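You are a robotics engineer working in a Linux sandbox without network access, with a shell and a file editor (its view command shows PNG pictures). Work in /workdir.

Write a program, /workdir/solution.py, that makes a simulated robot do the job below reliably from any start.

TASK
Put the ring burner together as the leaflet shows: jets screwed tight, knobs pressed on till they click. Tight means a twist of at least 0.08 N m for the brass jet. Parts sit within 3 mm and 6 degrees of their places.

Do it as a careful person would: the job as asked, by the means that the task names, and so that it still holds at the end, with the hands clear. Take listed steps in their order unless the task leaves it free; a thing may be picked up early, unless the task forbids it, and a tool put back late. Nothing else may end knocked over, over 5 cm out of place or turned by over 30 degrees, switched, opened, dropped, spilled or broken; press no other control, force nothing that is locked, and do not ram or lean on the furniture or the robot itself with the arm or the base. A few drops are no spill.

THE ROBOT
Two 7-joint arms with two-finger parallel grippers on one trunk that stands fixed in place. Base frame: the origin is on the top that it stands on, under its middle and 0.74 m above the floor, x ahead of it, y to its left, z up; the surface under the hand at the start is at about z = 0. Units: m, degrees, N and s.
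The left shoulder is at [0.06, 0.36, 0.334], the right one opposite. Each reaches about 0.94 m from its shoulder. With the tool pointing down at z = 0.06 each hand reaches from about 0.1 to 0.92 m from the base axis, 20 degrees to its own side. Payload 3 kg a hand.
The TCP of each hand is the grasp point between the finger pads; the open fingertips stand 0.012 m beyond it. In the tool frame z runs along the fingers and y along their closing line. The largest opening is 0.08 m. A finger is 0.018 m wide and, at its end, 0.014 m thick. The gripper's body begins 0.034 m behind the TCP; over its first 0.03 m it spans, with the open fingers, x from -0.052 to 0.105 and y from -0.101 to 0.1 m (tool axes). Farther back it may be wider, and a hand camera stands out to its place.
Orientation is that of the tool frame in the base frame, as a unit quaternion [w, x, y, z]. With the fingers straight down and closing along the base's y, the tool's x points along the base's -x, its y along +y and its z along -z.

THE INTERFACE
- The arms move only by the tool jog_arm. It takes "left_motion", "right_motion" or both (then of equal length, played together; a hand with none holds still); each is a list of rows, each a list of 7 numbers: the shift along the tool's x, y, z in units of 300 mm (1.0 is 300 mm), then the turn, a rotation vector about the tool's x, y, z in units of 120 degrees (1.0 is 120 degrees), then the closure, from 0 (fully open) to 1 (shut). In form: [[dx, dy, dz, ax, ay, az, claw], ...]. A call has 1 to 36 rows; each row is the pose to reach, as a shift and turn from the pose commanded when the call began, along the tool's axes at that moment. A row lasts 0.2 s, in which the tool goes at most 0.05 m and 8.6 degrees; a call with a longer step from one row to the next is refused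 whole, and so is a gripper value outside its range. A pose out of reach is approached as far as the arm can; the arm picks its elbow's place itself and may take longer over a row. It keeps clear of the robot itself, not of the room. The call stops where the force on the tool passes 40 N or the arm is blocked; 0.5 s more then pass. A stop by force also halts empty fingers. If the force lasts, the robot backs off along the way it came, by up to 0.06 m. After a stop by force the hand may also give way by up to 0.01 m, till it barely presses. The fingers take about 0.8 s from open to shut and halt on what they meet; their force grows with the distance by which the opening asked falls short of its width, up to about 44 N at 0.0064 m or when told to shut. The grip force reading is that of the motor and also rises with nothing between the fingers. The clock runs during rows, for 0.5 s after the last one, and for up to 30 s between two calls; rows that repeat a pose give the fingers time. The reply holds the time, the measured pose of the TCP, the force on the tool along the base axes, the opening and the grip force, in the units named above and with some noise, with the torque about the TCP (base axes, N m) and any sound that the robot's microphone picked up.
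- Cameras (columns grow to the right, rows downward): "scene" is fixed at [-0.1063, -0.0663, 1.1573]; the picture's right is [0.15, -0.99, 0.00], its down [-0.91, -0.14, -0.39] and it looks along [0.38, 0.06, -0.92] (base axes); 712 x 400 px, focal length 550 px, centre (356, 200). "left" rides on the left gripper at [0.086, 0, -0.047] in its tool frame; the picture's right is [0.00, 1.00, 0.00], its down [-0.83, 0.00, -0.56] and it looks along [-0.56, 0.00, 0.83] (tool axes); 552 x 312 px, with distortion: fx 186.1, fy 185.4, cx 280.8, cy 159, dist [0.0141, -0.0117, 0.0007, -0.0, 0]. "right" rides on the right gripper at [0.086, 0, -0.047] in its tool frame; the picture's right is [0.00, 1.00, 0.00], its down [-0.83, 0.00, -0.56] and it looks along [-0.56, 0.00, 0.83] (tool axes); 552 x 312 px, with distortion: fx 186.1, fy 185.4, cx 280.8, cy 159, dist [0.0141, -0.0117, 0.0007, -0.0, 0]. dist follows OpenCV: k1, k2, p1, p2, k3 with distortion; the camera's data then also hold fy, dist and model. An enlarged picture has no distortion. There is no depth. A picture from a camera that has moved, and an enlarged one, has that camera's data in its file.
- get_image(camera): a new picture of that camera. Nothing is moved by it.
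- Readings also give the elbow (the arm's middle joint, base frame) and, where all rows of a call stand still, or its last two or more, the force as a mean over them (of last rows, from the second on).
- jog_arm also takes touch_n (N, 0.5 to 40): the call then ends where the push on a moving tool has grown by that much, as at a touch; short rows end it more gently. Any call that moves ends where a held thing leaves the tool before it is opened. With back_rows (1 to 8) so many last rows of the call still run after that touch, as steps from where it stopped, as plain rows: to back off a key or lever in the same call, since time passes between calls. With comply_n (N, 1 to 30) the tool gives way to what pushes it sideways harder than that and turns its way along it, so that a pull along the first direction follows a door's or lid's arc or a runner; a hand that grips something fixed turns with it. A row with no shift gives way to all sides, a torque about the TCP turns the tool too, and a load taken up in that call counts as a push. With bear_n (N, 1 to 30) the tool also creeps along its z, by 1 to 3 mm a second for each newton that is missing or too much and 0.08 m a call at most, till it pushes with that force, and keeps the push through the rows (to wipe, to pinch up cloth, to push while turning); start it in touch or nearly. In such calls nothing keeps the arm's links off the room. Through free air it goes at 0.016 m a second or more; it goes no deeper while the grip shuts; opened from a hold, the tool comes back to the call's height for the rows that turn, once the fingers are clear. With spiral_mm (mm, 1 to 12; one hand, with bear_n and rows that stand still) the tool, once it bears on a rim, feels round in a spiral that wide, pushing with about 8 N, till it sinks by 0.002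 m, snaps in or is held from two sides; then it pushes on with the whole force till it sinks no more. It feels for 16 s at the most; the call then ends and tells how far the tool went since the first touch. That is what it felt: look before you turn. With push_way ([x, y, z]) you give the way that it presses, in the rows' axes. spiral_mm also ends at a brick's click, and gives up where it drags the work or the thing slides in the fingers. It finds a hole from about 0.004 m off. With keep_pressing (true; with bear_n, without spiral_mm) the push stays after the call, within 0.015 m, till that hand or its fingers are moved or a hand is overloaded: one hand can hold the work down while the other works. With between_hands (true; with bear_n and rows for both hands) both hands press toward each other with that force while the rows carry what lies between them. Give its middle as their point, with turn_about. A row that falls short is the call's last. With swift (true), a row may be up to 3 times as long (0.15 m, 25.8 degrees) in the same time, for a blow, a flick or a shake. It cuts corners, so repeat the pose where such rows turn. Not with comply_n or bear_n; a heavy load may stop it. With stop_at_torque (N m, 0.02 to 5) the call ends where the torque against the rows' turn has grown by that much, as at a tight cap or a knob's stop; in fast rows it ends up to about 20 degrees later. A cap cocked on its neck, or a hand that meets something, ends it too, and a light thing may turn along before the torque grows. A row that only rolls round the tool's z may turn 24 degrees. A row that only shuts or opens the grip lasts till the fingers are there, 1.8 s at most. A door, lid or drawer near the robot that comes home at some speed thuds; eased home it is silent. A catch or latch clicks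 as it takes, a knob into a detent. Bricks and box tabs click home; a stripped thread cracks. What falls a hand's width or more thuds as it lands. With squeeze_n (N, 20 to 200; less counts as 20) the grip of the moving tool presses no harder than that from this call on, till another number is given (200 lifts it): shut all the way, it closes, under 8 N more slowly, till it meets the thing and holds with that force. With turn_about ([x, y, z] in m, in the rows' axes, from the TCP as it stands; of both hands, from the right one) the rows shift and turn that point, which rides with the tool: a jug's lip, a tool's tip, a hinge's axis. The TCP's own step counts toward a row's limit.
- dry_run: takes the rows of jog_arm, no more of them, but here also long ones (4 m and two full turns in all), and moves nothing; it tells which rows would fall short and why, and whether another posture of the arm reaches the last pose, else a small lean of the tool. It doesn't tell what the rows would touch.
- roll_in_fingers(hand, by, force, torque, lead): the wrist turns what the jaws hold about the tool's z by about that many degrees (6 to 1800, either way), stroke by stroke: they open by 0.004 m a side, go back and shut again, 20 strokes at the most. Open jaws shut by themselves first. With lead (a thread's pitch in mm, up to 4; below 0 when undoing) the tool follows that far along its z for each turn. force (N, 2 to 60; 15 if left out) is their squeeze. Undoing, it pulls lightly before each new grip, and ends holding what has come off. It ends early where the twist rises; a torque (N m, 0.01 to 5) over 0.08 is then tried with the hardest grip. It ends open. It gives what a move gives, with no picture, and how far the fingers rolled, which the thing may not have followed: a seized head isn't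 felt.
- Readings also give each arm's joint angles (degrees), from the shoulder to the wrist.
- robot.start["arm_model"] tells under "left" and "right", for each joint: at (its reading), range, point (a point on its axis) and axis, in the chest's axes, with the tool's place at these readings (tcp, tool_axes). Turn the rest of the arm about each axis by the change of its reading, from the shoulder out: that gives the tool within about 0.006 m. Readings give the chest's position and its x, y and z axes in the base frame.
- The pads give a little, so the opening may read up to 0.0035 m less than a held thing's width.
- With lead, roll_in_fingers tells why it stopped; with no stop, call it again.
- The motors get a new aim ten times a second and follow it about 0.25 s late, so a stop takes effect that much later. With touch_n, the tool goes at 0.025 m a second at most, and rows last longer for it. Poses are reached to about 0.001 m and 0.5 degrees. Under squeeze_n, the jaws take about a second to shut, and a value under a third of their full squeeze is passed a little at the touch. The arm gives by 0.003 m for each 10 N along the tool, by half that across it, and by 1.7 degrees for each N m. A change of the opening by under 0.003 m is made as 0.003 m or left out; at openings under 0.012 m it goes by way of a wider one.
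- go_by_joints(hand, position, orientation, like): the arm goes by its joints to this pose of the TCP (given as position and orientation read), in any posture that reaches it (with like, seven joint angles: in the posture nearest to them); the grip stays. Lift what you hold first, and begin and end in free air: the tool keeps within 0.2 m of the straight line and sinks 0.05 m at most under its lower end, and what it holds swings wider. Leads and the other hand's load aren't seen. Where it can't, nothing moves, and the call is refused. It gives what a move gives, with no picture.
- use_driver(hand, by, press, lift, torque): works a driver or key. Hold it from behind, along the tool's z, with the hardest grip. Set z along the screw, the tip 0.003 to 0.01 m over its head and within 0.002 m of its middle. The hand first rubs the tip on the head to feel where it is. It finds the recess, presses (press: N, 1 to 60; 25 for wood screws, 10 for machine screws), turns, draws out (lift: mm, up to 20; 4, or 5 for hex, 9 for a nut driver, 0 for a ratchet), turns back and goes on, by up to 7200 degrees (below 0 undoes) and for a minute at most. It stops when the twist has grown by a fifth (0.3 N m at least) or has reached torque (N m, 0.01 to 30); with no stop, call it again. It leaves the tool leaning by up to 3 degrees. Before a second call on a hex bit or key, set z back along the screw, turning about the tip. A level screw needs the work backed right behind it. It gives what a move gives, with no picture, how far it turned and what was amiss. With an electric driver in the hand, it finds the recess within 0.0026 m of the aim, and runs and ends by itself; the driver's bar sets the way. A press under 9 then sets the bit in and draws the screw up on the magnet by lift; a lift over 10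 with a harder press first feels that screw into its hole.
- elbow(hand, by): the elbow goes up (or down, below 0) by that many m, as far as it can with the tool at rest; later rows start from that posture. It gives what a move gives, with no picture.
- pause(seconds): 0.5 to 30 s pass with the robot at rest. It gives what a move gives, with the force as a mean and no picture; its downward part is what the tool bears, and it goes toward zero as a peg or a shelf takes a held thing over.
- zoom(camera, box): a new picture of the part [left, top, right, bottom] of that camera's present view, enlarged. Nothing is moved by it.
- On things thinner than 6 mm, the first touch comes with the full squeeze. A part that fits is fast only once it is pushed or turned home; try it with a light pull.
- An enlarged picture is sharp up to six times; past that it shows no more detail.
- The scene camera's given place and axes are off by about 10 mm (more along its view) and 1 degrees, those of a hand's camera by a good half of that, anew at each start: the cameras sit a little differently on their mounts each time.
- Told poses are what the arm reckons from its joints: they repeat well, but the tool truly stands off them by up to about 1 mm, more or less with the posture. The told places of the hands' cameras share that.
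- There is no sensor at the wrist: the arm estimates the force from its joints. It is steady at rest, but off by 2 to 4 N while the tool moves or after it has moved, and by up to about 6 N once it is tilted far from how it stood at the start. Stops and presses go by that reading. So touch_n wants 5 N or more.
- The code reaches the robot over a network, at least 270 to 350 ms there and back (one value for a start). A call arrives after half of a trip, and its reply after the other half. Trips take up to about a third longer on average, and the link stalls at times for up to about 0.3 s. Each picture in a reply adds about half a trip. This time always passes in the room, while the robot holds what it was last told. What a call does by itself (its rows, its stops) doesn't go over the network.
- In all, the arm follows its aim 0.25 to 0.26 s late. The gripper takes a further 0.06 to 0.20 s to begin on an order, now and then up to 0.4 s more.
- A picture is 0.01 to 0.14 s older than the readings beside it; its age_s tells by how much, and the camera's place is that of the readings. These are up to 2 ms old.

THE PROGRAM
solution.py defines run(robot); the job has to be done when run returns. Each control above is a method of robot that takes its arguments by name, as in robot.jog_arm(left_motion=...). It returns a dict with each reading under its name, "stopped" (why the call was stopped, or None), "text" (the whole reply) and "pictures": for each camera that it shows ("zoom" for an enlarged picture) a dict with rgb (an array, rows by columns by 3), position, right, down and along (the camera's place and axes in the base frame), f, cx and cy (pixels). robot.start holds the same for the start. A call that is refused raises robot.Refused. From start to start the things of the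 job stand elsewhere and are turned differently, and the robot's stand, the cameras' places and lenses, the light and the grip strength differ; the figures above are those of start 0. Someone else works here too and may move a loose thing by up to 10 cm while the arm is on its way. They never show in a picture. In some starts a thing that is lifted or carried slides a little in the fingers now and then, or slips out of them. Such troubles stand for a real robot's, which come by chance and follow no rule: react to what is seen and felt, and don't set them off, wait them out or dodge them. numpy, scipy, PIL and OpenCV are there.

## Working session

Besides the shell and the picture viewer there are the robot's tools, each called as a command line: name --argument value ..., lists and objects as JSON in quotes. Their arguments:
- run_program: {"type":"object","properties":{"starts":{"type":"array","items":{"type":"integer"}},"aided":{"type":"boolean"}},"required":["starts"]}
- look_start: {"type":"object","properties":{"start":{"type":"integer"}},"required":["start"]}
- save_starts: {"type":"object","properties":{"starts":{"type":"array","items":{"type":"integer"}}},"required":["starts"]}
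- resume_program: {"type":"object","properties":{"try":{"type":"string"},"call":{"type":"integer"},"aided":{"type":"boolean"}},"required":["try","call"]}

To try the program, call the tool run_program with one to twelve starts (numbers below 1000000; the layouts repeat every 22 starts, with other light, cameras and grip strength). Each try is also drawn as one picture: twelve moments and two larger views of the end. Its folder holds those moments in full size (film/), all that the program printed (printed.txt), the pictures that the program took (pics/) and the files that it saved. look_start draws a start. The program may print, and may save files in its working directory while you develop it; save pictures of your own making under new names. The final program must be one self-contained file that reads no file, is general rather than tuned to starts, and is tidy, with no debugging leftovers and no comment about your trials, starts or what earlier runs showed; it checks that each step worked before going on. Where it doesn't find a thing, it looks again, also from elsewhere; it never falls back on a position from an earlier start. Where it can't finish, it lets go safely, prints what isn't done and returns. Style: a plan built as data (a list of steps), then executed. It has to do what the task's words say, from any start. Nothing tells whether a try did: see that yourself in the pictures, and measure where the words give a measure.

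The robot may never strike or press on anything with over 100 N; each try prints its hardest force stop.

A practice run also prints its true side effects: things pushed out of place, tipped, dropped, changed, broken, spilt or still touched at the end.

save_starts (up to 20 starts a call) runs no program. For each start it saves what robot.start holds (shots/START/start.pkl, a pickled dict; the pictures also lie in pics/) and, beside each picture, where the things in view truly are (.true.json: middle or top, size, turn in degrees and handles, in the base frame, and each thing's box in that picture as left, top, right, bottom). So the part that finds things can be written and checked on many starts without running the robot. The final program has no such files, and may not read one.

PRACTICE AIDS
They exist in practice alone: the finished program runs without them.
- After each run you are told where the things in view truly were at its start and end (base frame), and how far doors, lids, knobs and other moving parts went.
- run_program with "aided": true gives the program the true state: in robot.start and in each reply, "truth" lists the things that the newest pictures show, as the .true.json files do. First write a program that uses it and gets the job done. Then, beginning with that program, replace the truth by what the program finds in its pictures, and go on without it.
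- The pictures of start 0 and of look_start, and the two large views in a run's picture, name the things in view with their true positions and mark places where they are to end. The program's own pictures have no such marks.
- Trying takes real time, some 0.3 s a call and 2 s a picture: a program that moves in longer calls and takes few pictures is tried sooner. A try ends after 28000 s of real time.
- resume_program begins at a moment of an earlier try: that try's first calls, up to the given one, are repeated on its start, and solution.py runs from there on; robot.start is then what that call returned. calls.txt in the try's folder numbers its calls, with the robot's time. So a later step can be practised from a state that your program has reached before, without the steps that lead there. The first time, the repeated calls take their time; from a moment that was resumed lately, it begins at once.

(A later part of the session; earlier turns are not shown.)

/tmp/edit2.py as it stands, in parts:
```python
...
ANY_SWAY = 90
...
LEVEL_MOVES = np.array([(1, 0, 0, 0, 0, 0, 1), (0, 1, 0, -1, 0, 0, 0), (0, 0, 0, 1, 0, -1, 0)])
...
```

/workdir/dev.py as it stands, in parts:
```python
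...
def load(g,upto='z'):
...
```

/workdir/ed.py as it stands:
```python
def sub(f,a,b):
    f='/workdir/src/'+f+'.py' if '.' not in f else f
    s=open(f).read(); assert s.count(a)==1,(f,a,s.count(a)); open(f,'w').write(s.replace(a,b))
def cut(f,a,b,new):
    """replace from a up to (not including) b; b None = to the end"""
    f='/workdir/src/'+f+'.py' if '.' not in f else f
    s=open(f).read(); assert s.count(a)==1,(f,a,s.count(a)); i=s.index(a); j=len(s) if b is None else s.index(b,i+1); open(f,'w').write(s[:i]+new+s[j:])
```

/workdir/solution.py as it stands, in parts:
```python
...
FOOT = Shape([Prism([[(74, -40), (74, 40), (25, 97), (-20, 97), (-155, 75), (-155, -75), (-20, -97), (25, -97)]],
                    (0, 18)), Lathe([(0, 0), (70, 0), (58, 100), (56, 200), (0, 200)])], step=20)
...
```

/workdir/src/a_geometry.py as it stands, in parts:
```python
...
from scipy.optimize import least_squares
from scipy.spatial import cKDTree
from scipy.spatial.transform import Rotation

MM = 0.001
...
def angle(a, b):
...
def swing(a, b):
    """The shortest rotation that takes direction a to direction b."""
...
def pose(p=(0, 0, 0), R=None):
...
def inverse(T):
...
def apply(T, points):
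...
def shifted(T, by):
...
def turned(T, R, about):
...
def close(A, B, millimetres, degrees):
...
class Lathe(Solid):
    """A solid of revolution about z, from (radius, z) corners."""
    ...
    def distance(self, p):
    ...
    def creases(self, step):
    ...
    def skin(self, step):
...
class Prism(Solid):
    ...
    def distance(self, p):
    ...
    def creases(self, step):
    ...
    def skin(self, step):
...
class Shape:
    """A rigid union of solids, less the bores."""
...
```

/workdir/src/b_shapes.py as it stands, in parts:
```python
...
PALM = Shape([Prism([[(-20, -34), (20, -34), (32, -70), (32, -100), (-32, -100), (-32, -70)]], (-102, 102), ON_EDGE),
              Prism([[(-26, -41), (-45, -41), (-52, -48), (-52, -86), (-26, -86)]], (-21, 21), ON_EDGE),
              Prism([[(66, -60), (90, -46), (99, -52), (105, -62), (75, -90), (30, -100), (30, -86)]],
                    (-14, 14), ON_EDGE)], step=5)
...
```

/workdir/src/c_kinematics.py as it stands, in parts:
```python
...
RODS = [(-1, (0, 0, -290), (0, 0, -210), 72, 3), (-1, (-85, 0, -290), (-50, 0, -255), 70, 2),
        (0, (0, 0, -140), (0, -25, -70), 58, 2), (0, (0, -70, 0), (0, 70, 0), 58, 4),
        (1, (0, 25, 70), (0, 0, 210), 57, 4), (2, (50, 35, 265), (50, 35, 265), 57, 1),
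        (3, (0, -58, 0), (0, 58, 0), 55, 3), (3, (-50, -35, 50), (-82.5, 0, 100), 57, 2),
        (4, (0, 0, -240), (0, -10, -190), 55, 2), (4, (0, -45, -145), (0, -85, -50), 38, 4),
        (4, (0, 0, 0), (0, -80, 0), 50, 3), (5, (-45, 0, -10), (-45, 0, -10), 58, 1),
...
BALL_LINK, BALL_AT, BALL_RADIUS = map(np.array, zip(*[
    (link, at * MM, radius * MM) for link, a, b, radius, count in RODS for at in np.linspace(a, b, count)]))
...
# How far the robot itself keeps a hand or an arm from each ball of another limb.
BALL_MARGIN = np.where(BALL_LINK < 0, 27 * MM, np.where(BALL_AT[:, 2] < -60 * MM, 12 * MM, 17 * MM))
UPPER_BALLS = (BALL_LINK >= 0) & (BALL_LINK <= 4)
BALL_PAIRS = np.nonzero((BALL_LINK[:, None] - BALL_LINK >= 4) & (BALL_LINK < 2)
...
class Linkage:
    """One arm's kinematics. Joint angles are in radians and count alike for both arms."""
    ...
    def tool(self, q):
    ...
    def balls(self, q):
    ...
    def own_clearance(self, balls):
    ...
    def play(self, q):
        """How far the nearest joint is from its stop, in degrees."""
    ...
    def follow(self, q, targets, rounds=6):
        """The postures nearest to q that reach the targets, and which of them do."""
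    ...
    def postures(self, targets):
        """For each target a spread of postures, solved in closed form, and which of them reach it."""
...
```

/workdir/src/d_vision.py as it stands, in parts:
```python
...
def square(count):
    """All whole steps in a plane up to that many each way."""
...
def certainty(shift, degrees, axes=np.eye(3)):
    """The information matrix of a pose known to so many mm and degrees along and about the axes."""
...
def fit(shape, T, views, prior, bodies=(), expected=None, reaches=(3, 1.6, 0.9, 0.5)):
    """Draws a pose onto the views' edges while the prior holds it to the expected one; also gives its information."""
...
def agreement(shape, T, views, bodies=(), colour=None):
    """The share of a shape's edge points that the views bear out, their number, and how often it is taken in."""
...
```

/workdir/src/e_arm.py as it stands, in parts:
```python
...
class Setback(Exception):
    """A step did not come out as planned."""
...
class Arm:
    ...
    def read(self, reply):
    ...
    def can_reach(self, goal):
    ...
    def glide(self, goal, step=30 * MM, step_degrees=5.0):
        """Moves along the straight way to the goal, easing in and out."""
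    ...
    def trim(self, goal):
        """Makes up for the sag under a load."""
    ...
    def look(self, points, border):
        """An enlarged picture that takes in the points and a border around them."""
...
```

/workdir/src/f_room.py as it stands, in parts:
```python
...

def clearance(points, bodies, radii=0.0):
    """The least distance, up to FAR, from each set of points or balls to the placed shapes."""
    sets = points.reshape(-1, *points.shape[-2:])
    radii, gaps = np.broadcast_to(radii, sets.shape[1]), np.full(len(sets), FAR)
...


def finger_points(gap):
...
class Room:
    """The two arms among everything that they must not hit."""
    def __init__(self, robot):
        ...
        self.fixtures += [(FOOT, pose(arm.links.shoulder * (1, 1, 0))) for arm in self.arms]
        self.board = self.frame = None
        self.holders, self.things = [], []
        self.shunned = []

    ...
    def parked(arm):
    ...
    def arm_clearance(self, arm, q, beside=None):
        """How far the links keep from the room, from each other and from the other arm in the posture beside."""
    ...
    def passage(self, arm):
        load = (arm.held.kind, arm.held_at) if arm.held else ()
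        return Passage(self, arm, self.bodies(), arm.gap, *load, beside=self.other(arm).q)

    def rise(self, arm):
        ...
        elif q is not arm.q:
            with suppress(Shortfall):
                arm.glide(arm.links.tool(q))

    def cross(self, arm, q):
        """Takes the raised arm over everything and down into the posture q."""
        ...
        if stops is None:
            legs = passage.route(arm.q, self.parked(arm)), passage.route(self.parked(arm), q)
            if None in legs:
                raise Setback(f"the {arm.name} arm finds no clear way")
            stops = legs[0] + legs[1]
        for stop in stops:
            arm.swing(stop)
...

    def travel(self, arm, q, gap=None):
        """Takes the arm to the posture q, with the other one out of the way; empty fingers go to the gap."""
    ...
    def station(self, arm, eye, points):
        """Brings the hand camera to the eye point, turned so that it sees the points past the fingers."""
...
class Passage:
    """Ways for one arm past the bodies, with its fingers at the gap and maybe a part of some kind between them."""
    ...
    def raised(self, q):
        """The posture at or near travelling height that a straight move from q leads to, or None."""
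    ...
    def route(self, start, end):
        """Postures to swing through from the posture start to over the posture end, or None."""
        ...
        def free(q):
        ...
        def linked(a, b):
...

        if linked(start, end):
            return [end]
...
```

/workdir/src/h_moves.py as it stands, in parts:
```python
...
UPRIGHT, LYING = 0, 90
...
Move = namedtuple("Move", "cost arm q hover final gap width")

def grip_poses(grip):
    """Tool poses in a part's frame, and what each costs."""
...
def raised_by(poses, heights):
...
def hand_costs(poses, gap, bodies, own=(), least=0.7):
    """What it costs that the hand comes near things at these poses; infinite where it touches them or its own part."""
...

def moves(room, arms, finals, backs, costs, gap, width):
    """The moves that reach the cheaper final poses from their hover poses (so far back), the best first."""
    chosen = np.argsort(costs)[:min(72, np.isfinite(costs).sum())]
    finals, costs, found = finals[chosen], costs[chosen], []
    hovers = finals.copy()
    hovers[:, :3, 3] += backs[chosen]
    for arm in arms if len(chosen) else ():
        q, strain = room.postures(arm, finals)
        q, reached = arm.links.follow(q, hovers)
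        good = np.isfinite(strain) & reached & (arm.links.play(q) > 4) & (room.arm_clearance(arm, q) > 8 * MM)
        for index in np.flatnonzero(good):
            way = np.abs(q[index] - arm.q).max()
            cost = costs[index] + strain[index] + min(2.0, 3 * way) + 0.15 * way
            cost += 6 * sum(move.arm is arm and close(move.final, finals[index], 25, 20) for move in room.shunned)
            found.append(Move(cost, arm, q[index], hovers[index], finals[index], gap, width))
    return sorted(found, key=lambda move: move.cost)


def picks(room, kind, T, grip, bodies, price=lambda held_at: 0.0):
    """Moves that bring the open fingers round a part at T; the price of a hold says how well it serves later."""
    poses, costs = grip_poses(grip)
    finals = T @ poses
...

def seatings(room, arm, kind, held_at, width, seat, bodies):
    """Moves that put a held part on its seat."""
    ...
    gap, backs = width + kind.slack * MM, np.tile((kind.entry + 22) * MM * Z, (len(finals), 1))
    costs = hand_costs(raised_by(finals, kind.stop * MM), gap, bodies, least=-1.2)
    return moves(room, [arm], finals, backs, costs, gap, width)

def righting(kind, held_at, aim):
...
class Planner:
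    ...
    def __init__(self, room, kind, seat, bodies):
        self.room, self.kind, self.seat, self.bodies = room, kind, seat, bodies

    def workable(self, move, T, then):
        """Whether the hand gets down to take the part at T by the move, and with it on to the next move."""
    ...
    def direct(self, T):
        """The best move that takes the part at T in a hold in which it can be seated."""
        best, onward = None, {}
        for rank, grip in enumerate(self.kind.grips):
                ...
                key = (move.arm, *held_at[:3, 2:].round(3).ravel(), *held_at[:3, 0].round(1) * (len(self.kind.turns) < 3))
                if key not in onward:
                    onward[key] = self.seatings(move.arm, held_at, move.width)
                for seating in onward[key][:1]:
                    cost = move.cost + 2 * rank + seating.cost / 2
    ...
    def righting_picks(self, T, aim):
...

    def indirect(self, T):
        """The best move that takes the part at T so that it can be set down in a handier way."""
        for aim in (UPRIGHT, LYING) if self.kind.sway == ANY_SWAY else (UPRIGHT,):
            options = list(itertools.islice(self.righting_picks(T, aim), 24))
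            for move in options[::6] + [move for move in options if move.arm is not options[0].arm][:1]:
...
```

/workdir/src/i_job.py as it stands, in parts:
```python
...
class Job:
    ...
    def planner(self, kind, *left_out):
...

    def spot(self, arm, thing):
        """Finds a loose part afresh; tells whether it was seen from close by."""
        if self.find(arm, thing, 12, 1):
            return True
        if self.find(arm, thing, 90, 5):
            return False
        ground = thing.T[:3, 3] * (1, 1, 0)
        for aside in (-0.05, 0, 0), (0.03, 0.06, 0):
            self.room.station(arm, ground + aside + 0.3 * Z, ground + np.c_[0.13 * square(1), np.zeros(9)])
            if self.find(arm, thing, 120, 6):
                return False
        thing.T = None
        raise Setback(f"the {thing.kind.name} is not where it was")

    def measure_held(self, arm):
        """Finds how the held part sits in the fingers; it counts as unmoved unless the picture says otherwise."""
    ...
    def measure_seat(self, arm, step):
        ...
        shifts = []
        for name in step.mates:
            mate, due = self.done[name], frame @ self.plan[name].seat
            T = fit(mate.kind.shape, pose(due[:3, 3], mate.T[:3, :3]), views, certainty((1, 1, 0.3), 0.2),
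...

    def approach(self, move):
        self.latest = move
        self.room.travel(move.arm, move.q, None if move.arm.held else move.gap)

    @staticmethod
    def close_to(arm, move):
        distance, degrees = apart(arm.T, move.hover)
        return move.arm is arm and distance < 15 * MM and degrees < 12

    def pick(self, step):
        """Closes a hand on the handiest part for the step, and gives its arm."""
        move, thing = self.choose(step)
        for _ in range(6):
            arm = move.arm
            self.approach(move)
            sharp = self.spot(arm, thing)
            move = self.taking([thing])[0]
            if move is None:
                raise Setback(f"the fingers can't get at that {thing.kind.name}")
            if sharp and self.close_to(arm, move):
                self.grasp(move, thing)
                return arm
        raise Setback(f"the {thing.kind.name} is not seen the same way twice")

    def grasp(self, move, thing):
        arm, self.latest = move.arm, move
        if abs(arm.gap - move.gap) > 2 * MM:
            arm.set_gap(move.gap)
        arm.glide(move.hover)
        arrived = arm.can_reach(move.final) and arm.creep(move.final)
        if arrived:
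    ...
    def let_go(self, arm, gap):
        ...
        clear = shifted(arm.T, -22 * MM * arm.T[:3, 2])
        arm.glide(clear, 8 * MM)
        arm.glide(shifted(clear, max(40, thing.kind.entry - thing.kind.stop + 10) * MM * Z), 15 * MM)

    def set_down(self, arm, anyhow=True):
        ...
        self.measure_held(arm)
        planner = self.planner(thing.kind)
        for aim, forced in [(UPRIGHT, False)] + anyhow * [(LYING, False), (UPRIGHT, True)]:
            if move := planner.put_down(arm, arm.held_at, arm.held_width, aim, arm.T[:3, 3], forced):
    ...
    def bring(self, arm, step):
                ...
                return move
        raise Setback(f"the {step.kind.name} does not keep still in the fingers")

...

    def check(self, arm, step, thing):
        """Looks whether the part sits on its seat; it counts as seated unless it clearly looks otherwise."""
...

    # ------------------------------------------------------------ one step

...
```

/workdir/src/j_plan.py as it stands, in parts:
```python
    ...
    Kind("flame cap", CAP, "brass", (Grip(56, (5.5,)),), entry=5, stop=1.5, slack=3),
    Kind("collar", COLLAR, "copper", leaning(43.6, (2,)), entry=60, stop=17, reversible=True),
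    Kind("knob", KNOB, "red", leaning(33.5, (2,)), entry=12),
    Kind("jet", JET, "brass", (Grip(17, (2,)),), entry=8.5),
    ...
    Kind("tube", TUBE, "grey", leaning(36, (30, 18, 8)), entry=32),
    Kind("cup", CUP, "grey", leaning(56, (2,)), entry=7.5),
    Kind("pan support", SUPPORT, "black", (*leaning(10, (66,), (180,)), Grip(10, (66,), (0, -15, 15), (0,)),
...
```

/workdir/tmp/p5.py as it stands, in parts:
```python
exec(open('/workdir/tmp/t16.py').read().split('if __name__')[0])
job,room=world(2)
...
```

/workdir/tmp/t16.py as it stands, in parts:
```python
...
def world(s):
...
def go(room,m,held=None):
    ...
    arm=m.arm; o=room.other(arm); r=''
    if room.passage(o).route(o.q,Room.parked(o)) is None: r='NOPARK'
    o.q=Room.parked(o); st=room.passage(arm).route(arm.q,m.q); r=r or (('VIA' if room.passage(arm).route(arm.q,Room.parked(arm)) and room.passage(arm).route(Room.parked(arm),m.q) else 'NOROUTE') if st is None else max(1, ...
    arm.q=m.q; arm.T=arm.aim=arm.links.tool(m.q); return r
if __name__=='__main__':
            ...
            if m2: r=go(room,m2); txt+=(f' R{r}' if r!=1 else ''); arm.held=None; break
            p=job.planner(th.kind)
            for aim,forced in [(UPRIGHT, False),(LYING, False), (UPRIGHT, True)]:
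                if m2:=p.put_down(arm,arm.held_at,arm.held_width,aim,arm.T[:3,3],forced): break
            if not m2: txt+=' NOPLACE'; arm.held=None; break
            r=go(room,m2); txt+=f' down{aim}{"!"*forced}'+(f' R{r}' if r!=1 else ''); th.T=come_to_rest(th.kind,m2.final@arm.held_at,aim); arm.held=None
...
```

```bash
cd /workdir; python - <<'E'
from ed import *
sub('f_room',"""            legs = passage.route(arm.q, self.parked(arm)), passage.route(self.parked(arm), q)
            if None in legs:
                raise Setback(f"the {arm.name} arm finds no clear way")
            stops = legs[0] + legs[1]
""","""            raise Setback(f"the {arm.name} arm finds no clear way")
""")
cut('f_room',"        if linked(start, end):",None,'''        return [end] if linked(start, end) else detour(start, end, free, linked, len(self.room.shunned))


def detour(start, end, free, linked, seed):
    """A short chain of linked postures from start (left out) to end, sought among free ones drawn by chance."""
    chance, count = np.random.default_rng(seed), 500
    stops = start + (end - start) * (chance.uniform(-0.1, 1.1, (count, 1)) + chance.normal(0, 0.2, (count, 7))).clip(0, 1)
    stops[:, 1:6] += chance.uniform(-0.2, 1.2, (count, 1)).clip(0, 1) * (EASY - stops)[:, 1:6]
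    stops += chance.normal(0, 0.2, (count, len(LEVEL_MOVES))) @ LEVEL_MOVES
    stops = np.vstack([start, end, stops[free(stops)][:150]])
    lengths = 0.5 + cdist(stops, stops)
    lengths[0, 1] = lengths[1, 0] = np.inf
    tried = set()
    while len(tried) < 400:
        before = dijkstra(lengths, indices=0, return_predecessors=True)[1]
        chain = [1]
        while chain[0] > 0:
            chain.insert(0, before[chain[0]])
        if chain[0] < 0:
            return None
        for a, b in sorted(zip(chain, chain[1:]), key=min):
            if (a, b) not in tried and not linked(stops[a], stops[b]):
                lengths[a, b] = lengths[b, a] = np.inf
                lengths[max(a, b)] *= 1.05
            tried.add((a, b))
            if np.isinf(lengths[a, b]):
                break
        else:
            return list(stops[chain[1:-1]]) + [end]
    return None
''')
sub('a_geometry',"from scipy.spatial import cKDTree\n","from scipy.sparse.csgraph import dijkstra\nfrom scipy.spatial import cKDTree\nfrom scipy.spatial.distance import cdist\n")
sub('h_moves',"def grip_poses(grip):",'''def nudged(move, final):
    """The move with a slightly different final pose, or None where that is far from its own."""
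    if close(final, move.final, 8, 6):
        return move._replace(final=final, hover=shifted(final, move.hover[:3, 3] - move.final[:3, 3]))
    return None


def grip_poses(grip):''')
sub('h_moves',"""        self.room, self.kind, self.seat, self.bodies = room, kind, seat, bodies
""","""        self.room, self.kind, self.seat, self.bodies = room, kind, seat, bodies
        self.onward = {}
""")
sub('h_moves',"best, onward = None, {}","best = None")
sub('h_moves',"""                if key not in onward:
                    onward[key] = self.seatings(move.arm, held_at, move.width)
                for seating in onward[key][:1]:""","""                if key not in self.onward:
                    self.onward[key] = self.seatings(move.arm, held_at, move.width)
                for seating in self.onward[key][:1]:""")
sub('h_moves',"""        for aim in (UPRIGHT, LYING) if self.kind.sway == ANY_SWAY else (UPRIGHT,):
""","""        for aim in (UPRIGHT, LYING) if self.kind.sway == ANY_SWAY and T[2, 2] < 0.7 else (UPRIGHT,):
""")
cut('i_job','    def spot(','    def measure_held','''    def spot(self, arm, thing):
        """Finds a loose part afresh: from where the hand is, else from higher up."""
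        if self.find(arm, thing, 12, 1) or self.find(arm, thing, 90, 5):
            return
        ground = thing.T[:3, 3] * (1, 1, 0)
        for aside in (-0.05, 0, 0.3), (0.05, 0.06, 0.28), (0.14, -0.05, 0.28):
            with suppress(Setback):
                self.room.station(arm, ground + aside, ground + np.c_[0.13 * square(1), np.zeros(9)])
                if self.find(arm, thing, 120, 6):
                    return
        thing.T = None
        raise Setback(f"the {thing.kind.name} is not where it was")

''')
cut('i_job','    def approach(self','    def grasp(','''    def approach(self, move):
        self.latest = move
        if not close(move.arm.T, move.hover, 15, 12):
            self.room.travel(move.arm, move.q, None if move.arm.held else move.gap)

    def followed(self, move, thing, before):
        """The move taken along with a part that is seen close to where it was thought to be, or None."""
        middle = apply(before, thing.kind.shape.middle)
        R = swing(before[:3, 2], thing.T[:3, 2]) if thing.kind.turns == ALL_ROUND else thing.T[:3, :3] @ before[:3, :3].T
        final = shifted(turned(move.final, R, middle), apply(thing.T, thing.kind.shape.middle) - middle)
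        clear = np.isfinite(hand_costs(final[None], move.gap, self.room.bodies(thing), least=0)[0])
        return nudged(move, final) if clear else None

    def pick(self, step):
        """Closes a hand on the handiest part for the step, and gives its arm."""
        move, thing = self.choose(step)
        for _ in range(6):
            before = thing.T
            self.approach(move)
            self.spot(move.arm, thing)
            if followed := self.followed(move, thing, before):
                self.approach(followed)
                self.grasp(followed, thing)
                return move.arm
            move = self.taking([thing])[0]
            if move is None:
                raise Setback(f"the fingers can't get at that {thing.kind.name}")
        raise Setback(f"the {thing.kind.name} is not seen the same way twice")

''')
sub('i_job',"arm, self.latest = move.arm, move\n","arm = move.arm\n")
sub('i_job',"""        arm.glide(clear, 8 * MM)
        arm.glide(shifted(clear, max(40, thing.kind.entry - thing.kind.stop + 10) * MM * Z), 15 * MM)
""","""        with suppress(Shortfall):
            arm.glide(clear, 8 * MM)
            arm.glide(shifted(clear, max(40, thing.kind.entry - thing.kind.stop + 10) * MM * Z), 15 * MM)
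""")
cut('i_job',"        planner = self.planner(thing.kind)\n        for aim, forced","        self.approach(move)\n        floor",'''        move, aim = self.planner(thing.kind).parking(arm, anyhow)
        if move is None:
            raise Setback(f"there is no place to set the {thing.kind.name} down")
''')
sub('h_moves',"    def indirect(self, T):",'''    def parking(self, arm, anyhow):
        """The best move that sets the arm's part down, upright if its hold allows that, and the aimed tilt."""
        upright = righting(self.kind, arm.held_at, UPRIGHT)[1] < self.kind.steady
        for aim, forced in [(UPRIGHT if upright else LYING, False)] + anyhow * [(UPRIGHT, True)]:
            if move := self.put_down(arm, arm.held_at, arm.held_width, aim, arm.T[:3, 3], forced):
                return move, aim
        return None, None

    def indirect(self, T):''')
cut('i_job',"            self.approach(move)\n            self.measure_held(arm)\n            correction",'        raise Setback(f"the {step.kind.name} does not keep','''            self.approach(move)
            aimed = move.final @ arm.held_at
            self.measure_held(arm)
            move = nudged(move, aimed @ inverse(arm.held_at))
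            if move and np.isfinite(seating_costs(step.kind, move.final[None], move.gap, self.room.bodies(), -2.5)[0]):
                correction = self.measure_seat(arm, step)[:3, 3] - self.seat(step)[:3, 3]
                move = move._replace(final=shifted(move.final, correction))
                arm.glide(shifted(move.hover, correction))
                if not arm.can_reach(move.final):
                    raise Setback(f"the {arm.name} arm can't reach the seat of the {step.name}")
                above = shifted(move.final, (step.kind.entry + 3) * MM * Z)
                arm.glide(above, 8 * MM)
                arm.trim(above)
                return move
            move = self.seating(arm)
''')
sub('h_moves',"def seatings(room, arm,",'''def seating_costs(kind, finals, gap, bodies, least=-1.2):
    return hand_costs(raised_by(finals, kind.stop * MM), gap, bodies, least=least)


def seatings(room, arm,''')
sub('h_moves',"""    costs = hand_costs(raised_by(finals, kind.stop * MM), gap, bodies, least=-1.2)
    return moves(room, [arm], finals, backs, costs, gap, width)""","""    return moves(room, [arm], finals, backs, seating_costs(kind, finals, gap, bodies), gap, width)""")
cut('i_job','    def check(self','    # ------------------------------------------------------------ one step','''    def sits(self, step, thing, seat, views):
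        """Whether the views show the part on its seat; it counts as seated unless it clearly looks otherwise."""
        shape, bodies = step.kind.shape, self.room.bodies(thing)
        seated = pose(seat[:3, 3], swing(thing.T[:3, 2], seat[:3, 2]) @ thing.T[:3, :3])
        T = fit(shape, seated, views, certainty((0.5, 0.5, 0.2), (0.5, 0.5, 2)), bodies)[0]
        options = [(1.3 * agreement(shape, T, views, bodies)[0], T)]
        for height in np.arange(0, step.kind.entry + 4, 5):
            T = fit(shape, shifted(seated, height * MM * Z), views, certainty((0.7, 0.7, 3), 3), bodies)[0]
            options.append((agreement(shape, T, views, bodies)[0], T))
        share, thing.T = max(options, key=lambda option: option[0])
        return share > 0.2 and close(thing.T, seated, 2.8, 180) and angle(thing.T[:3, 2], Z) < 5

    def check(self, arm, step, thing):
        """Looks whether the part sits on its seat, in doubt also from elsewhere."""
        seat, views = self.measure_seat(arm, step), []
        points = apply(seat, step.kind.shape.creases[0])
        for aside in None, (-0.13, 0, 0.17), (0, -0.13 * np.sign(seat[1, 3]), 0.17):
            if aside:
                self.room.station(arm, seat[:3, 3] + aside, points[::20])
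            views.append(arm.look(points, 15 * MM))
            if self.sits(step, thing, seat, views[-2:]):
                thing.fitted, self.done[step.name] = True, thing
                return
        raise Setback(f"the {step.name} does not sit right")

''')
sub('i_job',"        for name in step.mates:\n","        for name in filter(self.done.get, step.mates):\n")
sub('tmp/t16.py',"if room.passage(o).route(o.q,Room.parked(o)) is None: r='NOPARK'","if room.passage(o).route(room.passage(o).raised(o.q),Room.parked(o)) is None: r='NOPARK'")
cut('tmp/t16.py',"    o.q=Room.parked(o); st=","    arm.q=m.q;","    o.q=Room.parked(o); o.T=o.links.tool(o.q); st=room.passage(arm).route(room.passage(arm).raised(arm.q),m.q); r=r or ('NOROUTE' if st is None else len(st))\n")
cut('tmp/t16.py',"            p=job.planner(th.kind)\n","            if not m2: txt","            m2,aim=job.planner(th.kind).parking(arm,True); forced=0\n")
E
python dev.py; (export OMP_NUM_THREADS=1 OPENBLAS_NUM_THREADS=1; timeout 560 python tmp/t16.py 2 4 6 19 > tmp/o1 2>&1 & timeout 560 python tmp/t16.py 0 10 18 17 > tmp/o2 2>&1; wait); cat tmp/o1 tmp/o2
```

```text
1989 lines
== 2 86s jet r6|jet r23/t36 RNOROUTE down0 R3 r5|jet r27/t35 down0 r5|tube r4|tube r4|tube l5 R2|collar r6/t18 R2|collar l9/t15 R2|collar l14/t13|cup l3|er ring l4|me ring r3|ame cap l4|support r11/t20|support r13/t15 R2 R2|support r11/t16|support r11/t14|knob BLOCKED at [ 0.177 -0.489  0.006] t21 by None|knob r12/t11 R2 R2
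== 4 71s jet r21/t29 down0 R2 r7|jet r112/t15 down90 R2 r29/t35 R2 down0 R2 r7|jet r114 R2 down90 R2 r24/t20 R3 down0 R3 r5|tube r4|tube l4|tube l8/t15|collar l4|collar r6 R2|collar l9/t15 R2 R2|cup r4|er ring r5|me ring r3|ame cap r4|support r13/t16 R2|support r13/t15|support r11/t15 R2 R3|support r10/t15|knob BLOCKED at [ 0.158 -0.492 -0.   ] t0 by None|knob r16/t30 R3
== 6 56s jet r4|jet r26/t18 R2 down0 R2 r4|jet l108 R2 down90 l28/t20 down0 R2 r5|tube r3|tube r8/t15|tube r117 down90 r18/t40 down0 R2 r3 R2|collar r3|collar r8|collar r17/t25|cup r3|er ring l5 R2|me ring r3|ame cap r3|support l5 R2|support l7 R2|support l12|support r12/t31|knob l8 R2|knob l10/t10 R2 R2
== 19 50s jet r22/t21 down0 R2 l3 R2|jet r24/t29 R2 down0 R3 l3 R2|jet l26/t32 down0 R2 l6 R2|tube r13/t30 R2|tube l14/t30 R2|tube BLOCKED at [ 0.145  0.439 -0.001] t0 by None|collar r5|collar l10/t15|collar r15/t30 R2 R2|cup r4|er ring l5|me ring r3 R2|ame cap l4|support l4|support l5|support l4|support l7|knob l7 R2 R2|knob l11/t15 R2
== 0 49s jet l3 R2|jet l109 down90 r24/t20 R2 down0 R3 l3 R2|jet r115/t18 down90 l23/t20 R2 down0 R2 r4|tube r2|tube r7|tube r119/t45 R2 down90 r21/t35 R3 down0 R2 r4|collar r4|collar r12/t15|collar l24/t37 down0 R3 r7 R2|cup r2|er ring l5|me ring r3 R2|ame cap r2|support l5 R2|support l7 R2|support l12|support r12/t15|knob l7 R2 R2|knob r16/t20
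== 10 197s jet r23/t24 down0 R2 r6|jet r23/t20 down0 R2 r5|jet r114/t16 down90 r27/t25 RNOROUTE down0 R3 r5|tube r3|tube r4|tube l9/t15 R3 R3|collar r5 R2|collar r5|collar l7|cup l4|er ring l4 R2|me ring r3|ame cap l4 R2|support r13/t16 R2|support r13/t16|support r11/t15 R2 R3|support r10/t16|knob BLOCKED at [ 0.153 -0.455  0.   ] t0 by None|knob BLOCKED at [ 0.213 -0.449  0.01 ] t0 by None 134s
== 18 48s jet r24/t36 down0 R2 r4|jet r26/t23 down0 r5|jet r26/t37 RNOROUTE down0 R3 r4|tube r3|tube r4|tube l5|collar r5|collar r10|collar BLOCKED at [ 0.168 -0.268 -0.001] t0 by None|cup l5 R2|er ring l4|me ring r3|ame cap l4 R2|support r13/t17 R2|support r13/t16 R2 R2|support r11/t14|support r11/t15|knob BLOCKED at [ 0.157 -0.444  0.   ] t0 by None|knob r11/t20 R2 R3
== 17 45s jet r4|jet l23/t23 R2 down0 R2 r6|jet BLOCKED at [ 0.48  -0.184  0.018] t86 by None|tube r3|tube r3|tube r6|collar r3|collar r15/t30 R2|collar l15/t47|cup l8/t15 R2 R2|er ring l4|me ring r3|ame cap r3|support l5 R2|support l7 R2|support l11|support r12/t31|knob l6 R2|knob r6
```

```bash
cd /workdir; cat > tmp/p6.py <<'E'
import sys; sys.path.insert(0,'/workdir')
import dev,pickle,re,glob; dev.load(globals())
st=pickle.load(open('data/survey0.pkl','rb'))['start']
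L={h:Linkage(st['arm_model'][h],st['chest position']) for h in('left','right')}
S=pickle.load(open('data/selfprobes.pkl','rb')); B,DB,DF=pickle.load(open('tmp/p3.pkl','rb')); N=len(RODS)
m=np.full(N,20.); m[:2]=30; m[2]=15; e=np.zeros(N); e[11]=12
M=e[:,None]+np.r_[m,m,20]; cb=(DB-M).reshape(len(DB),-1); out=[]
for s,c in zip(B,cb):
    i,j=divmod(c.argmin(),2*N+1)
    if j in(0,1,N,N+1) and s['why']=='body' and s['play']>3:
        l=L[s['hand']]; o=l if j<N else L['left' if s['hand']=='right' else 'right']
        T=shifted(l.tool(s['qb']),-o.shoulder*(1,1,0)); out.append((T,s['gap'],i,j<N,c.min()))
pickle.dump(out,open('tmp/p6.pkl','wb')); print(len(out))
import matplotlib; matplotlib.use('Agg')
E
python tmp/p6.py 2>&1 | tail -2; cat > tmp/p7.py <<'E'
import sys; sys.path.insert(0,'/workdir')
import dev,pickle,re,glob; dev.load(globals())
O=pickle.load(open('tmp/p6.pkl','rb'))
rows=[]
for T,gap,i,own,c in O:
    P=np.vstack([PALM.skin(5*MM),finger_points(gap)]); W=apply(T,P); d=FOOT.distance(W); k=d.argmin()
    rows.append((i,own,gap*1000,c,d[k]*1000,np.degrees(np.arctan2(W[k,1],W[k,0])),np.hypot(*W[k,:2])*1000,W[k,2]*1000,*(P[k]*1000)))
rows=np.array(rows)
for i in(13,14,15,16):
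    r=rows[rows[:,0]==i]
    if len(r): print(i,len(r),'ball',np.percentile(r[:,3],[10,50,90]).round(),'skin',np.percentile(r[:,4],[10,50,90]).round())
r=rows[rows[:,0]==16]; r=r[np.argsort(np.abs(r[:,5]))]
print(r[::4].round().astype(int))
r=rows[rows[:,0]==13]; r=r[np.argsort(r[:,7])]
print(r[::7].round().astype(int))
E
python tmp/p7.py
```

```text
    ^^^^^^^^^^^^^^^^^
ModuleNotFoundError: No module named 'matplotlib'
13 175 ball [-12.  -2.   3.] skin [19. 37. 44.]
14 4 ball [1. 3. 7.] skin [39. 44. 46.]
15 44 ball [-12.  -3.   2.] skin [24. 37. 43.]
16 69 ball [-6.  2.  6.] skin [31. 39. 47.]
[[  16    0   30    2   37   -1   93  155  -20 -102  -34]
 [  16    0   30   -1   40   -4  107   41   -9  -28   12]
 [  16    1   80    6   38   -6  102   50    9   53   12]
 [  16    0   50   -3   46    8  104  121   -9  -38   12]
 [  16    0   30    1   37  -12   95  109  -20 -102  -34]
 [  16    0   30   -7   38   16   95  122  -20 -102  -34]
 [  16    0   30    3   45  -20  104   93   -9   28   12]
 [  16    1   30   -6   42   23  104   62    9  -28   12]
 [  16    0   80    2   32   29   89  163   20 -102  -34]
 [  16    0   30    6   47  -36  105  111   -9   28   12]
 [  16    0   80    5   43   44  104   70   -9   53   12]
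 [  16    0   80    7   46  -47  106   87    9  -53   12]
 [  16    0   80    7   34  -53  107   44   -6  -53   12]
 [  16    0   30    4   43  -55  100  157   -9   28   12]
 [  16    0   50    0   38  -62   94  181   99   14  -52]
 [  16    0   50    4   36  -78   93  155  -20  102  -34]
 [  16    0   50   -5   31  -83   87  159  -20  102  -34]
 [  16    0   50   -5   34  -90   91  160  -20  102  -34]]
[[  13    0   80   -3   22  -53  107   20   -9  -53   12]
 [  13    1   30   -5   32   47  103   43  -20  102  -34]
 [  13    0   50    1   34   79   95   82   20  102  -34]
 [  13    0   80   -5   43  -36  102   92   17  102  -34]
 [  13    0   50   -7   44   82  102  106  -21  -87  -36]
 [  13    0   80   -1   38  -65   96  112  -20  102  -34]
 [  13    0   30    3   37   15   95  116  -20  102  -34]
 [  13    0   80   -4   45  -67  103  128   -4 -102  -42]
 [  13    0   80    0   46  -67  103  131  -20 -102  -34]
 [  13    0   50   -2   42   85   99  141  -20 -102  -34]
 [  13    0   50   -3   35  -37   92  144  -32  102  -70]
 [  13    0   30    1   43  -71  100  147   24 -102  -45]
 [  13    0   30    3   42  -66   99  149   22  102  -41]
 [  13    0   80    7   37   86   94  152   20  102  -34]
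 [  13    0   50    5   34  -29   90  158   20  102  -34]
 [  13    0   80    1   38  -67   95  164  -30 -102  -63]
 [  13    0   80  -17   18    5   75  166  -29  102  -67]
 [  13    0   79   -2   35  -49   91  168  -32 -102  -77]
 [  13    0   80   -3   40   54   97  170   32  102  -98]
 [  13    0   80   -1   34   86   91  175   32  102  -70]
 [  13    1   30   -2   32  -66   88  184  -32  102  -88]
 [  13    1   80    0   35   24   92  189   32 -102 -100]
 [  13    0   80   -4   43  -74   99  189   31 -102  -97]
 [  13    0   50   -4   42   72   98  197  -20  102 -100]
 [  13    1   50  -12    4  -61   60  199   30 -102  -63]]
```

```bash
cd /workdir; python - <<'E'
from ed import *
cut('c_kinematics',"BALL_MARGIN = ","UPPER_BALLS = ","BALL_MARGIN = np.where(BALL_LINK < 0, 0, np.where(BALL_AT[:, 2] < -60 * MM, 7 * MM, 14 * MM))\n")
sub('f_room',"\n\ndef clearance(","""
# The robot keeps its hands out of this space around each foot.
BARRED = Shape([Lathe([(0, 0), (100, 0), (100, 130), (94, 200), (0, 200)])], step=20)


def clearance(""")
sub('f_room',"        self.board = self.frame = None\n","        self.barred = [(BARRED, T) for _, T in self.fixtures[2:]]\n        self.board = self.frame = None\n")
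sub('f_room',"return Passage(self, arm, self.bodies(), arm.gap,","return Passage(self, arm, self.bodies() + self.barred, arm.gap,")
sub('h_moves',"self.room, self.kind, self.seat, self.bodies = room, kind, seat, bodies","self.room, self.kind, self.seat, self.bodies = room, kind, seat, bodies + room.barred")
cut('h_moves',"def moves(room","def picks(",'''def moves(room, arms, finals, backs, costs, gap, width):
    """Moves that reach the cheaper final poses from their hover poses (so far back), the best first."""
    order, hovers = np.argsort(costs)[:min(720, np.isfinite(costs).sum())], finals.copy()
    hovers[:, :3, 3] += backs
    found = {arm: [] for arm in arms}
    for arm, first in itertools.product(arms, range(0, len(order), 72)):
        if len(found[arm]) > 5:
            continue
        chosen = order[first:first + 72]
        q, strains = room.postures(arm, finals[chosen])
        q, reached = arm.links.follow(q, hovers[chosen])
        good = np.isfinite(strains) & reached & (arm.links.play(q) > 4) & (room.arm_clearance(arm, q) > 8 * MM)
        for index, posture, strain in zip(chosen[good], q[good], strains[good]):
            way = np.abs(posture - arm.q).max()
            cost = costs[index] + strain + min(2.0, 3 * way) + 0.15 * way
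            cost += 6 * sum(move.arm is arm and close(move.final, finals[index], 25, 20) for move in room.shunned)
            found[arm].append(Move(cost, arm, posture, hovers[index], finals[index], gap, width))
    return sorted(itertools.chain(*found.values()), key=lambda move: move.cost)


''')
E
cat > tmp/p8.py <<'E'
exec(open('/workdir/tmp/t16.py').read().split('if __name__')[0])
for s,name,xy in [(17,'jet',(.48,-.184)),(20,'jet',(.481,-.191)),(2,'knob',(.177,-.489)),(10,'knob',(.153,-.455)),(10,'knob',(.213,-.449)),(19,'tube',(.145,.439)),(18,'collar',(.168,-.268))]:
    job,room=world(s); kind=KINDS[name]
    for step in job.plan.values():
        if step.kind is kind: break
        th=job.loose(step.kind)[0]; th.T=job.seat(step); th.fitted=True; job.done[step.name]=th
    th=min(job.loose(kind),key=lambda t:np.linalg.norm(t.T[:2,3]-xy)); p=job.planner(kind,th); t=time.time()
    print(s,name,th.T[:3,3].round(3),th.T[:3,2].round(2))
    m=p.direct(th.T); print('  direct',m and (m.arm.name,round(m.cost),angle(m.final[:3,2],-Z).round()),round(time.time()-t))
    for aim in UPRIGHT,LYING:
        o=list(p.righting_picks(th.T,aim)); print('  aim',aim,len(o),[(m.arm.name[0],round(m.cost),int(angle(m.final[:3,2],-Z))) for m in o[:24:4]],round(time.time()-t))
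    m=p.indirect(th.T); print('  indirect',m and (m.arm.name,round(m.cost),angle(m.final[:3,2],-Z).round(),np.degrees(m.q).round()),round(time.time()-t))
E
python tmp/p8.py
```

```text
17 jet [ 0.48  -0.184  0.018] [-1.    0.06  0.07]
  direct None 0
  aim 0 0 [] 0
  aim 90 0 [] 0
  indirect None 1
20 jet [ 0.481 -0.191  0.018] [-1.    0.08  0.02]
  direct None 0
  aim 0 0 [] 0
  aim 90 0 [] 0
  indirect None 1
2 knob [ 0.177 -0.489  0.006] [-0.35 -0.02  0.94]
  direct None 0
  aim 0 85 [('r', 8, 15), ('r', 9, 10), ('r', 10, 15), ('r', 10, 10), ('r', 11, 11), ('r', 11, 39)] 1
  aim 90 81 [('r', 9, 39), ('r', 11, 15), ('r', 11, 10), ('r', 12, 15), ('r', 12, 39), ('r', 13, 15)] 2
  indirect None 13
10 knob [ 0.153 -0.455  0.   ] [0. 0. 1.]
  direct None 0
  aim 0 4 [('r', 13, 49)] 1
  aim 90 4 [('r', 14, 49)] 1
  indirect None 4
10 knob [ 0.213 -0.449  0.01 ] [0. 0. 1.]
  direct None 0
  aim 0 66 [('r', 7, 5), ('r', 7, 15), ('r', 7, 10), ('r', 7, 15), ('r', 8, 15), ('r', 8, 10)] 1
  aim 90 72 [('r', 10, 50), ('r', 10, 45), ('r', 11, 45), ('r', 12, 15), ('r', 12, 30), ('r', 12, 44)] 2
  indirect None 13
19 tube [ 0.145  0.439 -0.001] [0. 0. 1.]
  direct None 0
  aim 0 0 [] 1
  aim 90 0 [] 2
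  indirect None 3
18 collar [ 0.168 -0.268 -0.001] [-0.  0.  1.]
  direct None 0
  aim 0 0 [] 1
  aim 90 0 [] 1
  indirect None 1
```

```bash
cd /workdir; cat > tmp/p9.py <<'E'
exec(open('/workdir/tmp/t16.py').read().split('if __name__')[0])
for s,name,xy in [(19,'tube',(.145,.439)),(18,'collar',(.168,-.268)),(10,'knob',(.153,-.455))]:
    job,room=world(s); kind=KINDS[name]
    for step in job.plan.values():
        if step.kind is kind: break
        th=job.loose(step.kind)[0]; th.T=job.seat(step); th.fitted=True; job.done[step.name]=th
    th=min(job.loose(kind),key=lambda t:np.linalg.norm(t.T[:2,3]-xy)); p=job.planner(kind,th); t=time.time()
    print(s,name,th.T[:3,3].round(3),[(o.kind.name,o.T[:3,3].round(3).tolist()) for o in room.things if np.linalg.norm(o.T[:2,3]-th.T[:2,3])<.16])
    g=kind.grips[0]._replace(leans=range(-70,71,5),approaches=range(0,360,10)); P,c=grip_poses(g); F=th.T@P
    hc=hand_costs(F,(g.width+5)*MM,p.bodies,[(kind.shape,th.T)]); ok=np.isfinite(hc); print(' hand ok',ok.sum(),'of',len(F),'without barred',np.isfinite(hand_costs(F,(g.width+5)*MM,p.bodies[:-2],[(kind.shape,th.T)])).sum())
    F=F[ok]
    for arm in room.arms:
        q,reached=arm.links.postures(F); good=reached&(arm.links.play(q)>4); cl=np.full(good.shape,-1.); 
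        if good.any(): cl[good]=room.arm_clearance(arm,q[good])
        best=cl.max(1); print(' ',arm.name,'reach',good.any(1).sum(),'best clearance',np.sort(best)[::-1][:8].round(3))
        for i in np.argsort(-best)[:3]:
            qq=q[i,cl[i].argmax()]; b=arm.links.balls(qq[None]); print('     tool z',F[i,:3,2].round(2),'x',F[i,:3,0].round(2),np.degrees(qq).round(),'own',arm.links.own_clearance(b).round(3))
E
python tmp/p9.py
```

```text
19 tube [ 0.145  0.439 -0.001] [('collar', [0.283, 0.495, 0.01]), ('collar', [0.192, 0.343, 0.009]), ('tube', [0.164, 0.515, 0.0]), ('tube', [0.145, 0.439, -0.001])]
 hand ok 3 of 3132 without barred 113
  left reach 1 best clearance [-0.026 -1.    -1.   ]
     tool z [-0.41 -0.49 -0.76] x [ 0.49  0.59 -0.64] [-18. -78. 113. 169.  77.  97. 125.] own [-0.026]
     tool z [-0.44 -0.37 -0.82] x [ 0.63  0.53 -0.57] [-140.  135.   -1.  180. -180.  170.  181.] own [-0.116]
     tool z [-0.37 -0.44 -0.82] x [ 0.53  0.63 -0.58] [-131.  135.    3.  180. -180.  170.  177.] own [-0.114]
  right reach 0 best clearance [-1. -1. -1.]
     tool z [-0.41 -0.49 -0.76] x [ 0.49  0.59 -0.64] [  76.   88. -160.   27. -180.  154. -147.] own [0.03]
     tool z [-0.44 -0.37 -0.82] x [ 0.63  0.53 -0.57] [  76.   92. -158.   27. -180.  143. -139.] own [0.042]
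     tool z [-0.37 -0.44 -0.82] x [ 0.53  0.63 -0.58] [  77.   90. -162.   27.  180.  148. -148.] own [0.041]
18 collar [ 0.168 -0.268 -0.001] [('collar', [0.168, -0.268, -0.001]), ('cup', [0.158, -0.173, 0.001])]
 hand ok 0 of 1044 without barred 17
  left reach 0 best clearance []
  right reach 0 best clearance []
10 knob [ 0.153 -0.455  0.   ] [('knob', [0.153, -0.455, 0.0]), ('knob', [0.213, -0.449, 0.01])]
 hand ok 7 of 1044 without barred 138
  left reach 0 best clearance [-1. -1. -1. -1. -1. -1. -1.]
     tool z [-0.09  0.49 -0.87] x [ 0.15 -0.85 -0.5 ] [ -83.   88.  178.   27. -180.  148.  177.] own [0.072]
     tool z [-0.27  0.32 -0.91] x [ 0.58 -0.69 -0.42] [ -79.   93.  167.   27. -180.  136.  149.] own [0.071]
     tool z [-0.33  0.27 -0.91] x [ 0.69 -0.58 -0.42] [ -78.   94.  164.   27. -180.  132.  140.] own [0.068]
  right reach 7 best clearance [0.035 0.035 0.035 0.035 0.032 0.029 0.028]
     tool z [-0.27  0.32 -0.91] x [ 0.58 -0.69 -0.42] [-68.  35.  26. 152. 151. -24.  37.] own [0.035]
     tool z [-0.33  0.27 -0.91] x [ 0.69 -0.58 -0.42] [ -22.   35.  -27.  152. -151.  -24.  -38.] own [0.035]
     tool z [-0.37  0.21 -0.91] x [ 0.78 -0.45 -0.42] [-50.  33.  18. 153. 151. -23.  27.] own [0.035]
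```

```bash
cd /workdir; python - <<'E'
from ed import *
sub('j_plan','leaning(43.6, (2,))','leaning(43.6, (2, 7))')
sub('j_plan','leaning(33.5, (2,))','leaning(33.5, (2, 6))')
sub('j_plan','leaning(56, (2,))','leaning(56, (2, 7))')
sub('tmp/p9.py',"    th=min(job.loose(kind)","    if name=='tube': room.things=[t for t in room.things if t.kind is not kind or np.linalg.norm(t.T[:2,3]-xy)<.01]\n    th=min(job.loose(kind)")
sub('tmp/p9.py',"for i in np.argsort(-best)[:3]:","for i in np.argsort(-best)[:min(4,(best>-1).sum())]:")
E
python tmp/p9.py
```

```text
19 tube [ 0.145  0.439 -0.001] [('collar', [0.283, 0.495, 0.01]), ('collar', [0.192, 0.343, 0.009]), ('tube', [0.145, 0.439, -0.001])]
 hand ok 27 of 3132 without barred 354
  left reach 23 best clearance [0.04  0.039 0.038 0.036 0.031 0.031 0.031 0.031]
     tool z [-0.66 -0.56 -0.5 ] x [-0.38 -0.32  0.87] [ 38.  19.   3. 162.   0.  60.   1.] own [0.04]
     tool z [-0.56 -0.66 -0.5 ] x [-0.32 -0.38  0.87] [-66. -35. 130. 160.  31.  67. -29.] own [0.039]
     tool z [-0.75 -0.43 -0.5 ] x [-0.43 -0.25  0.87] [ 20.  19.  13. 162.   0.  59.   5.] own [0.038]
     tool z [-0.43 -0.75 -0.5 ] x [-0.25 -0.43  0.87] [-43. -53. 122. 159.  45.  77. -44.] own [0.036]
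  right reach 0 best clearance [-1. -1. -1. -1. -1. -1. -1. -1.]
18 collar [ 0.168 -0.268 -0.001] [('collar', [0.168, -0.268, -0.001]), ('cup', [0.158, -0.173, 0.001])]
 hand ok 0 of 2088 without barred 47
  left reach 0 best clearance []
  right reach 0 best clearance []
10 knob [ 0.153 -0.455  0.   ] [('knob', [0.153, -0.455, 0.0]), ('knob', [0.213, -0.449, 0.01])]
 hand ok 21 of 2088 without barred 299
  left reach 0 best clearance [-1. -1. -1. -1. -1. -1. -1. -1.]
  right reach 18 best clearance [0.039 0.036 0.035 0.035 0.035 0.035 0.035 0.035]
     tool z [-0.17  0.47 -0.87] x [ 0.3  -0.81 -0.5 ] [-88.  40.  35. 150. 150. -29.  47.] own [0.039]
     tool z [-0.13  0.75 -0.64] x [-0.11  0.63  0.77] [-27.  21. -27. 165.  35.  52. -13.] own [0.036]
     tool z [-0.27  0.32 -0.91] x [ 0.58 -0.69 -0.42] [ -30.   34.  -24.  153. -151.  -25.  -33.] own [0.035]
     tool z [-0.33  0.27 -0.91] x [ 0.69 -0.58 -0.42] [-74.  37.  39. 156. 133. -29.  52.] own [0.035]
```

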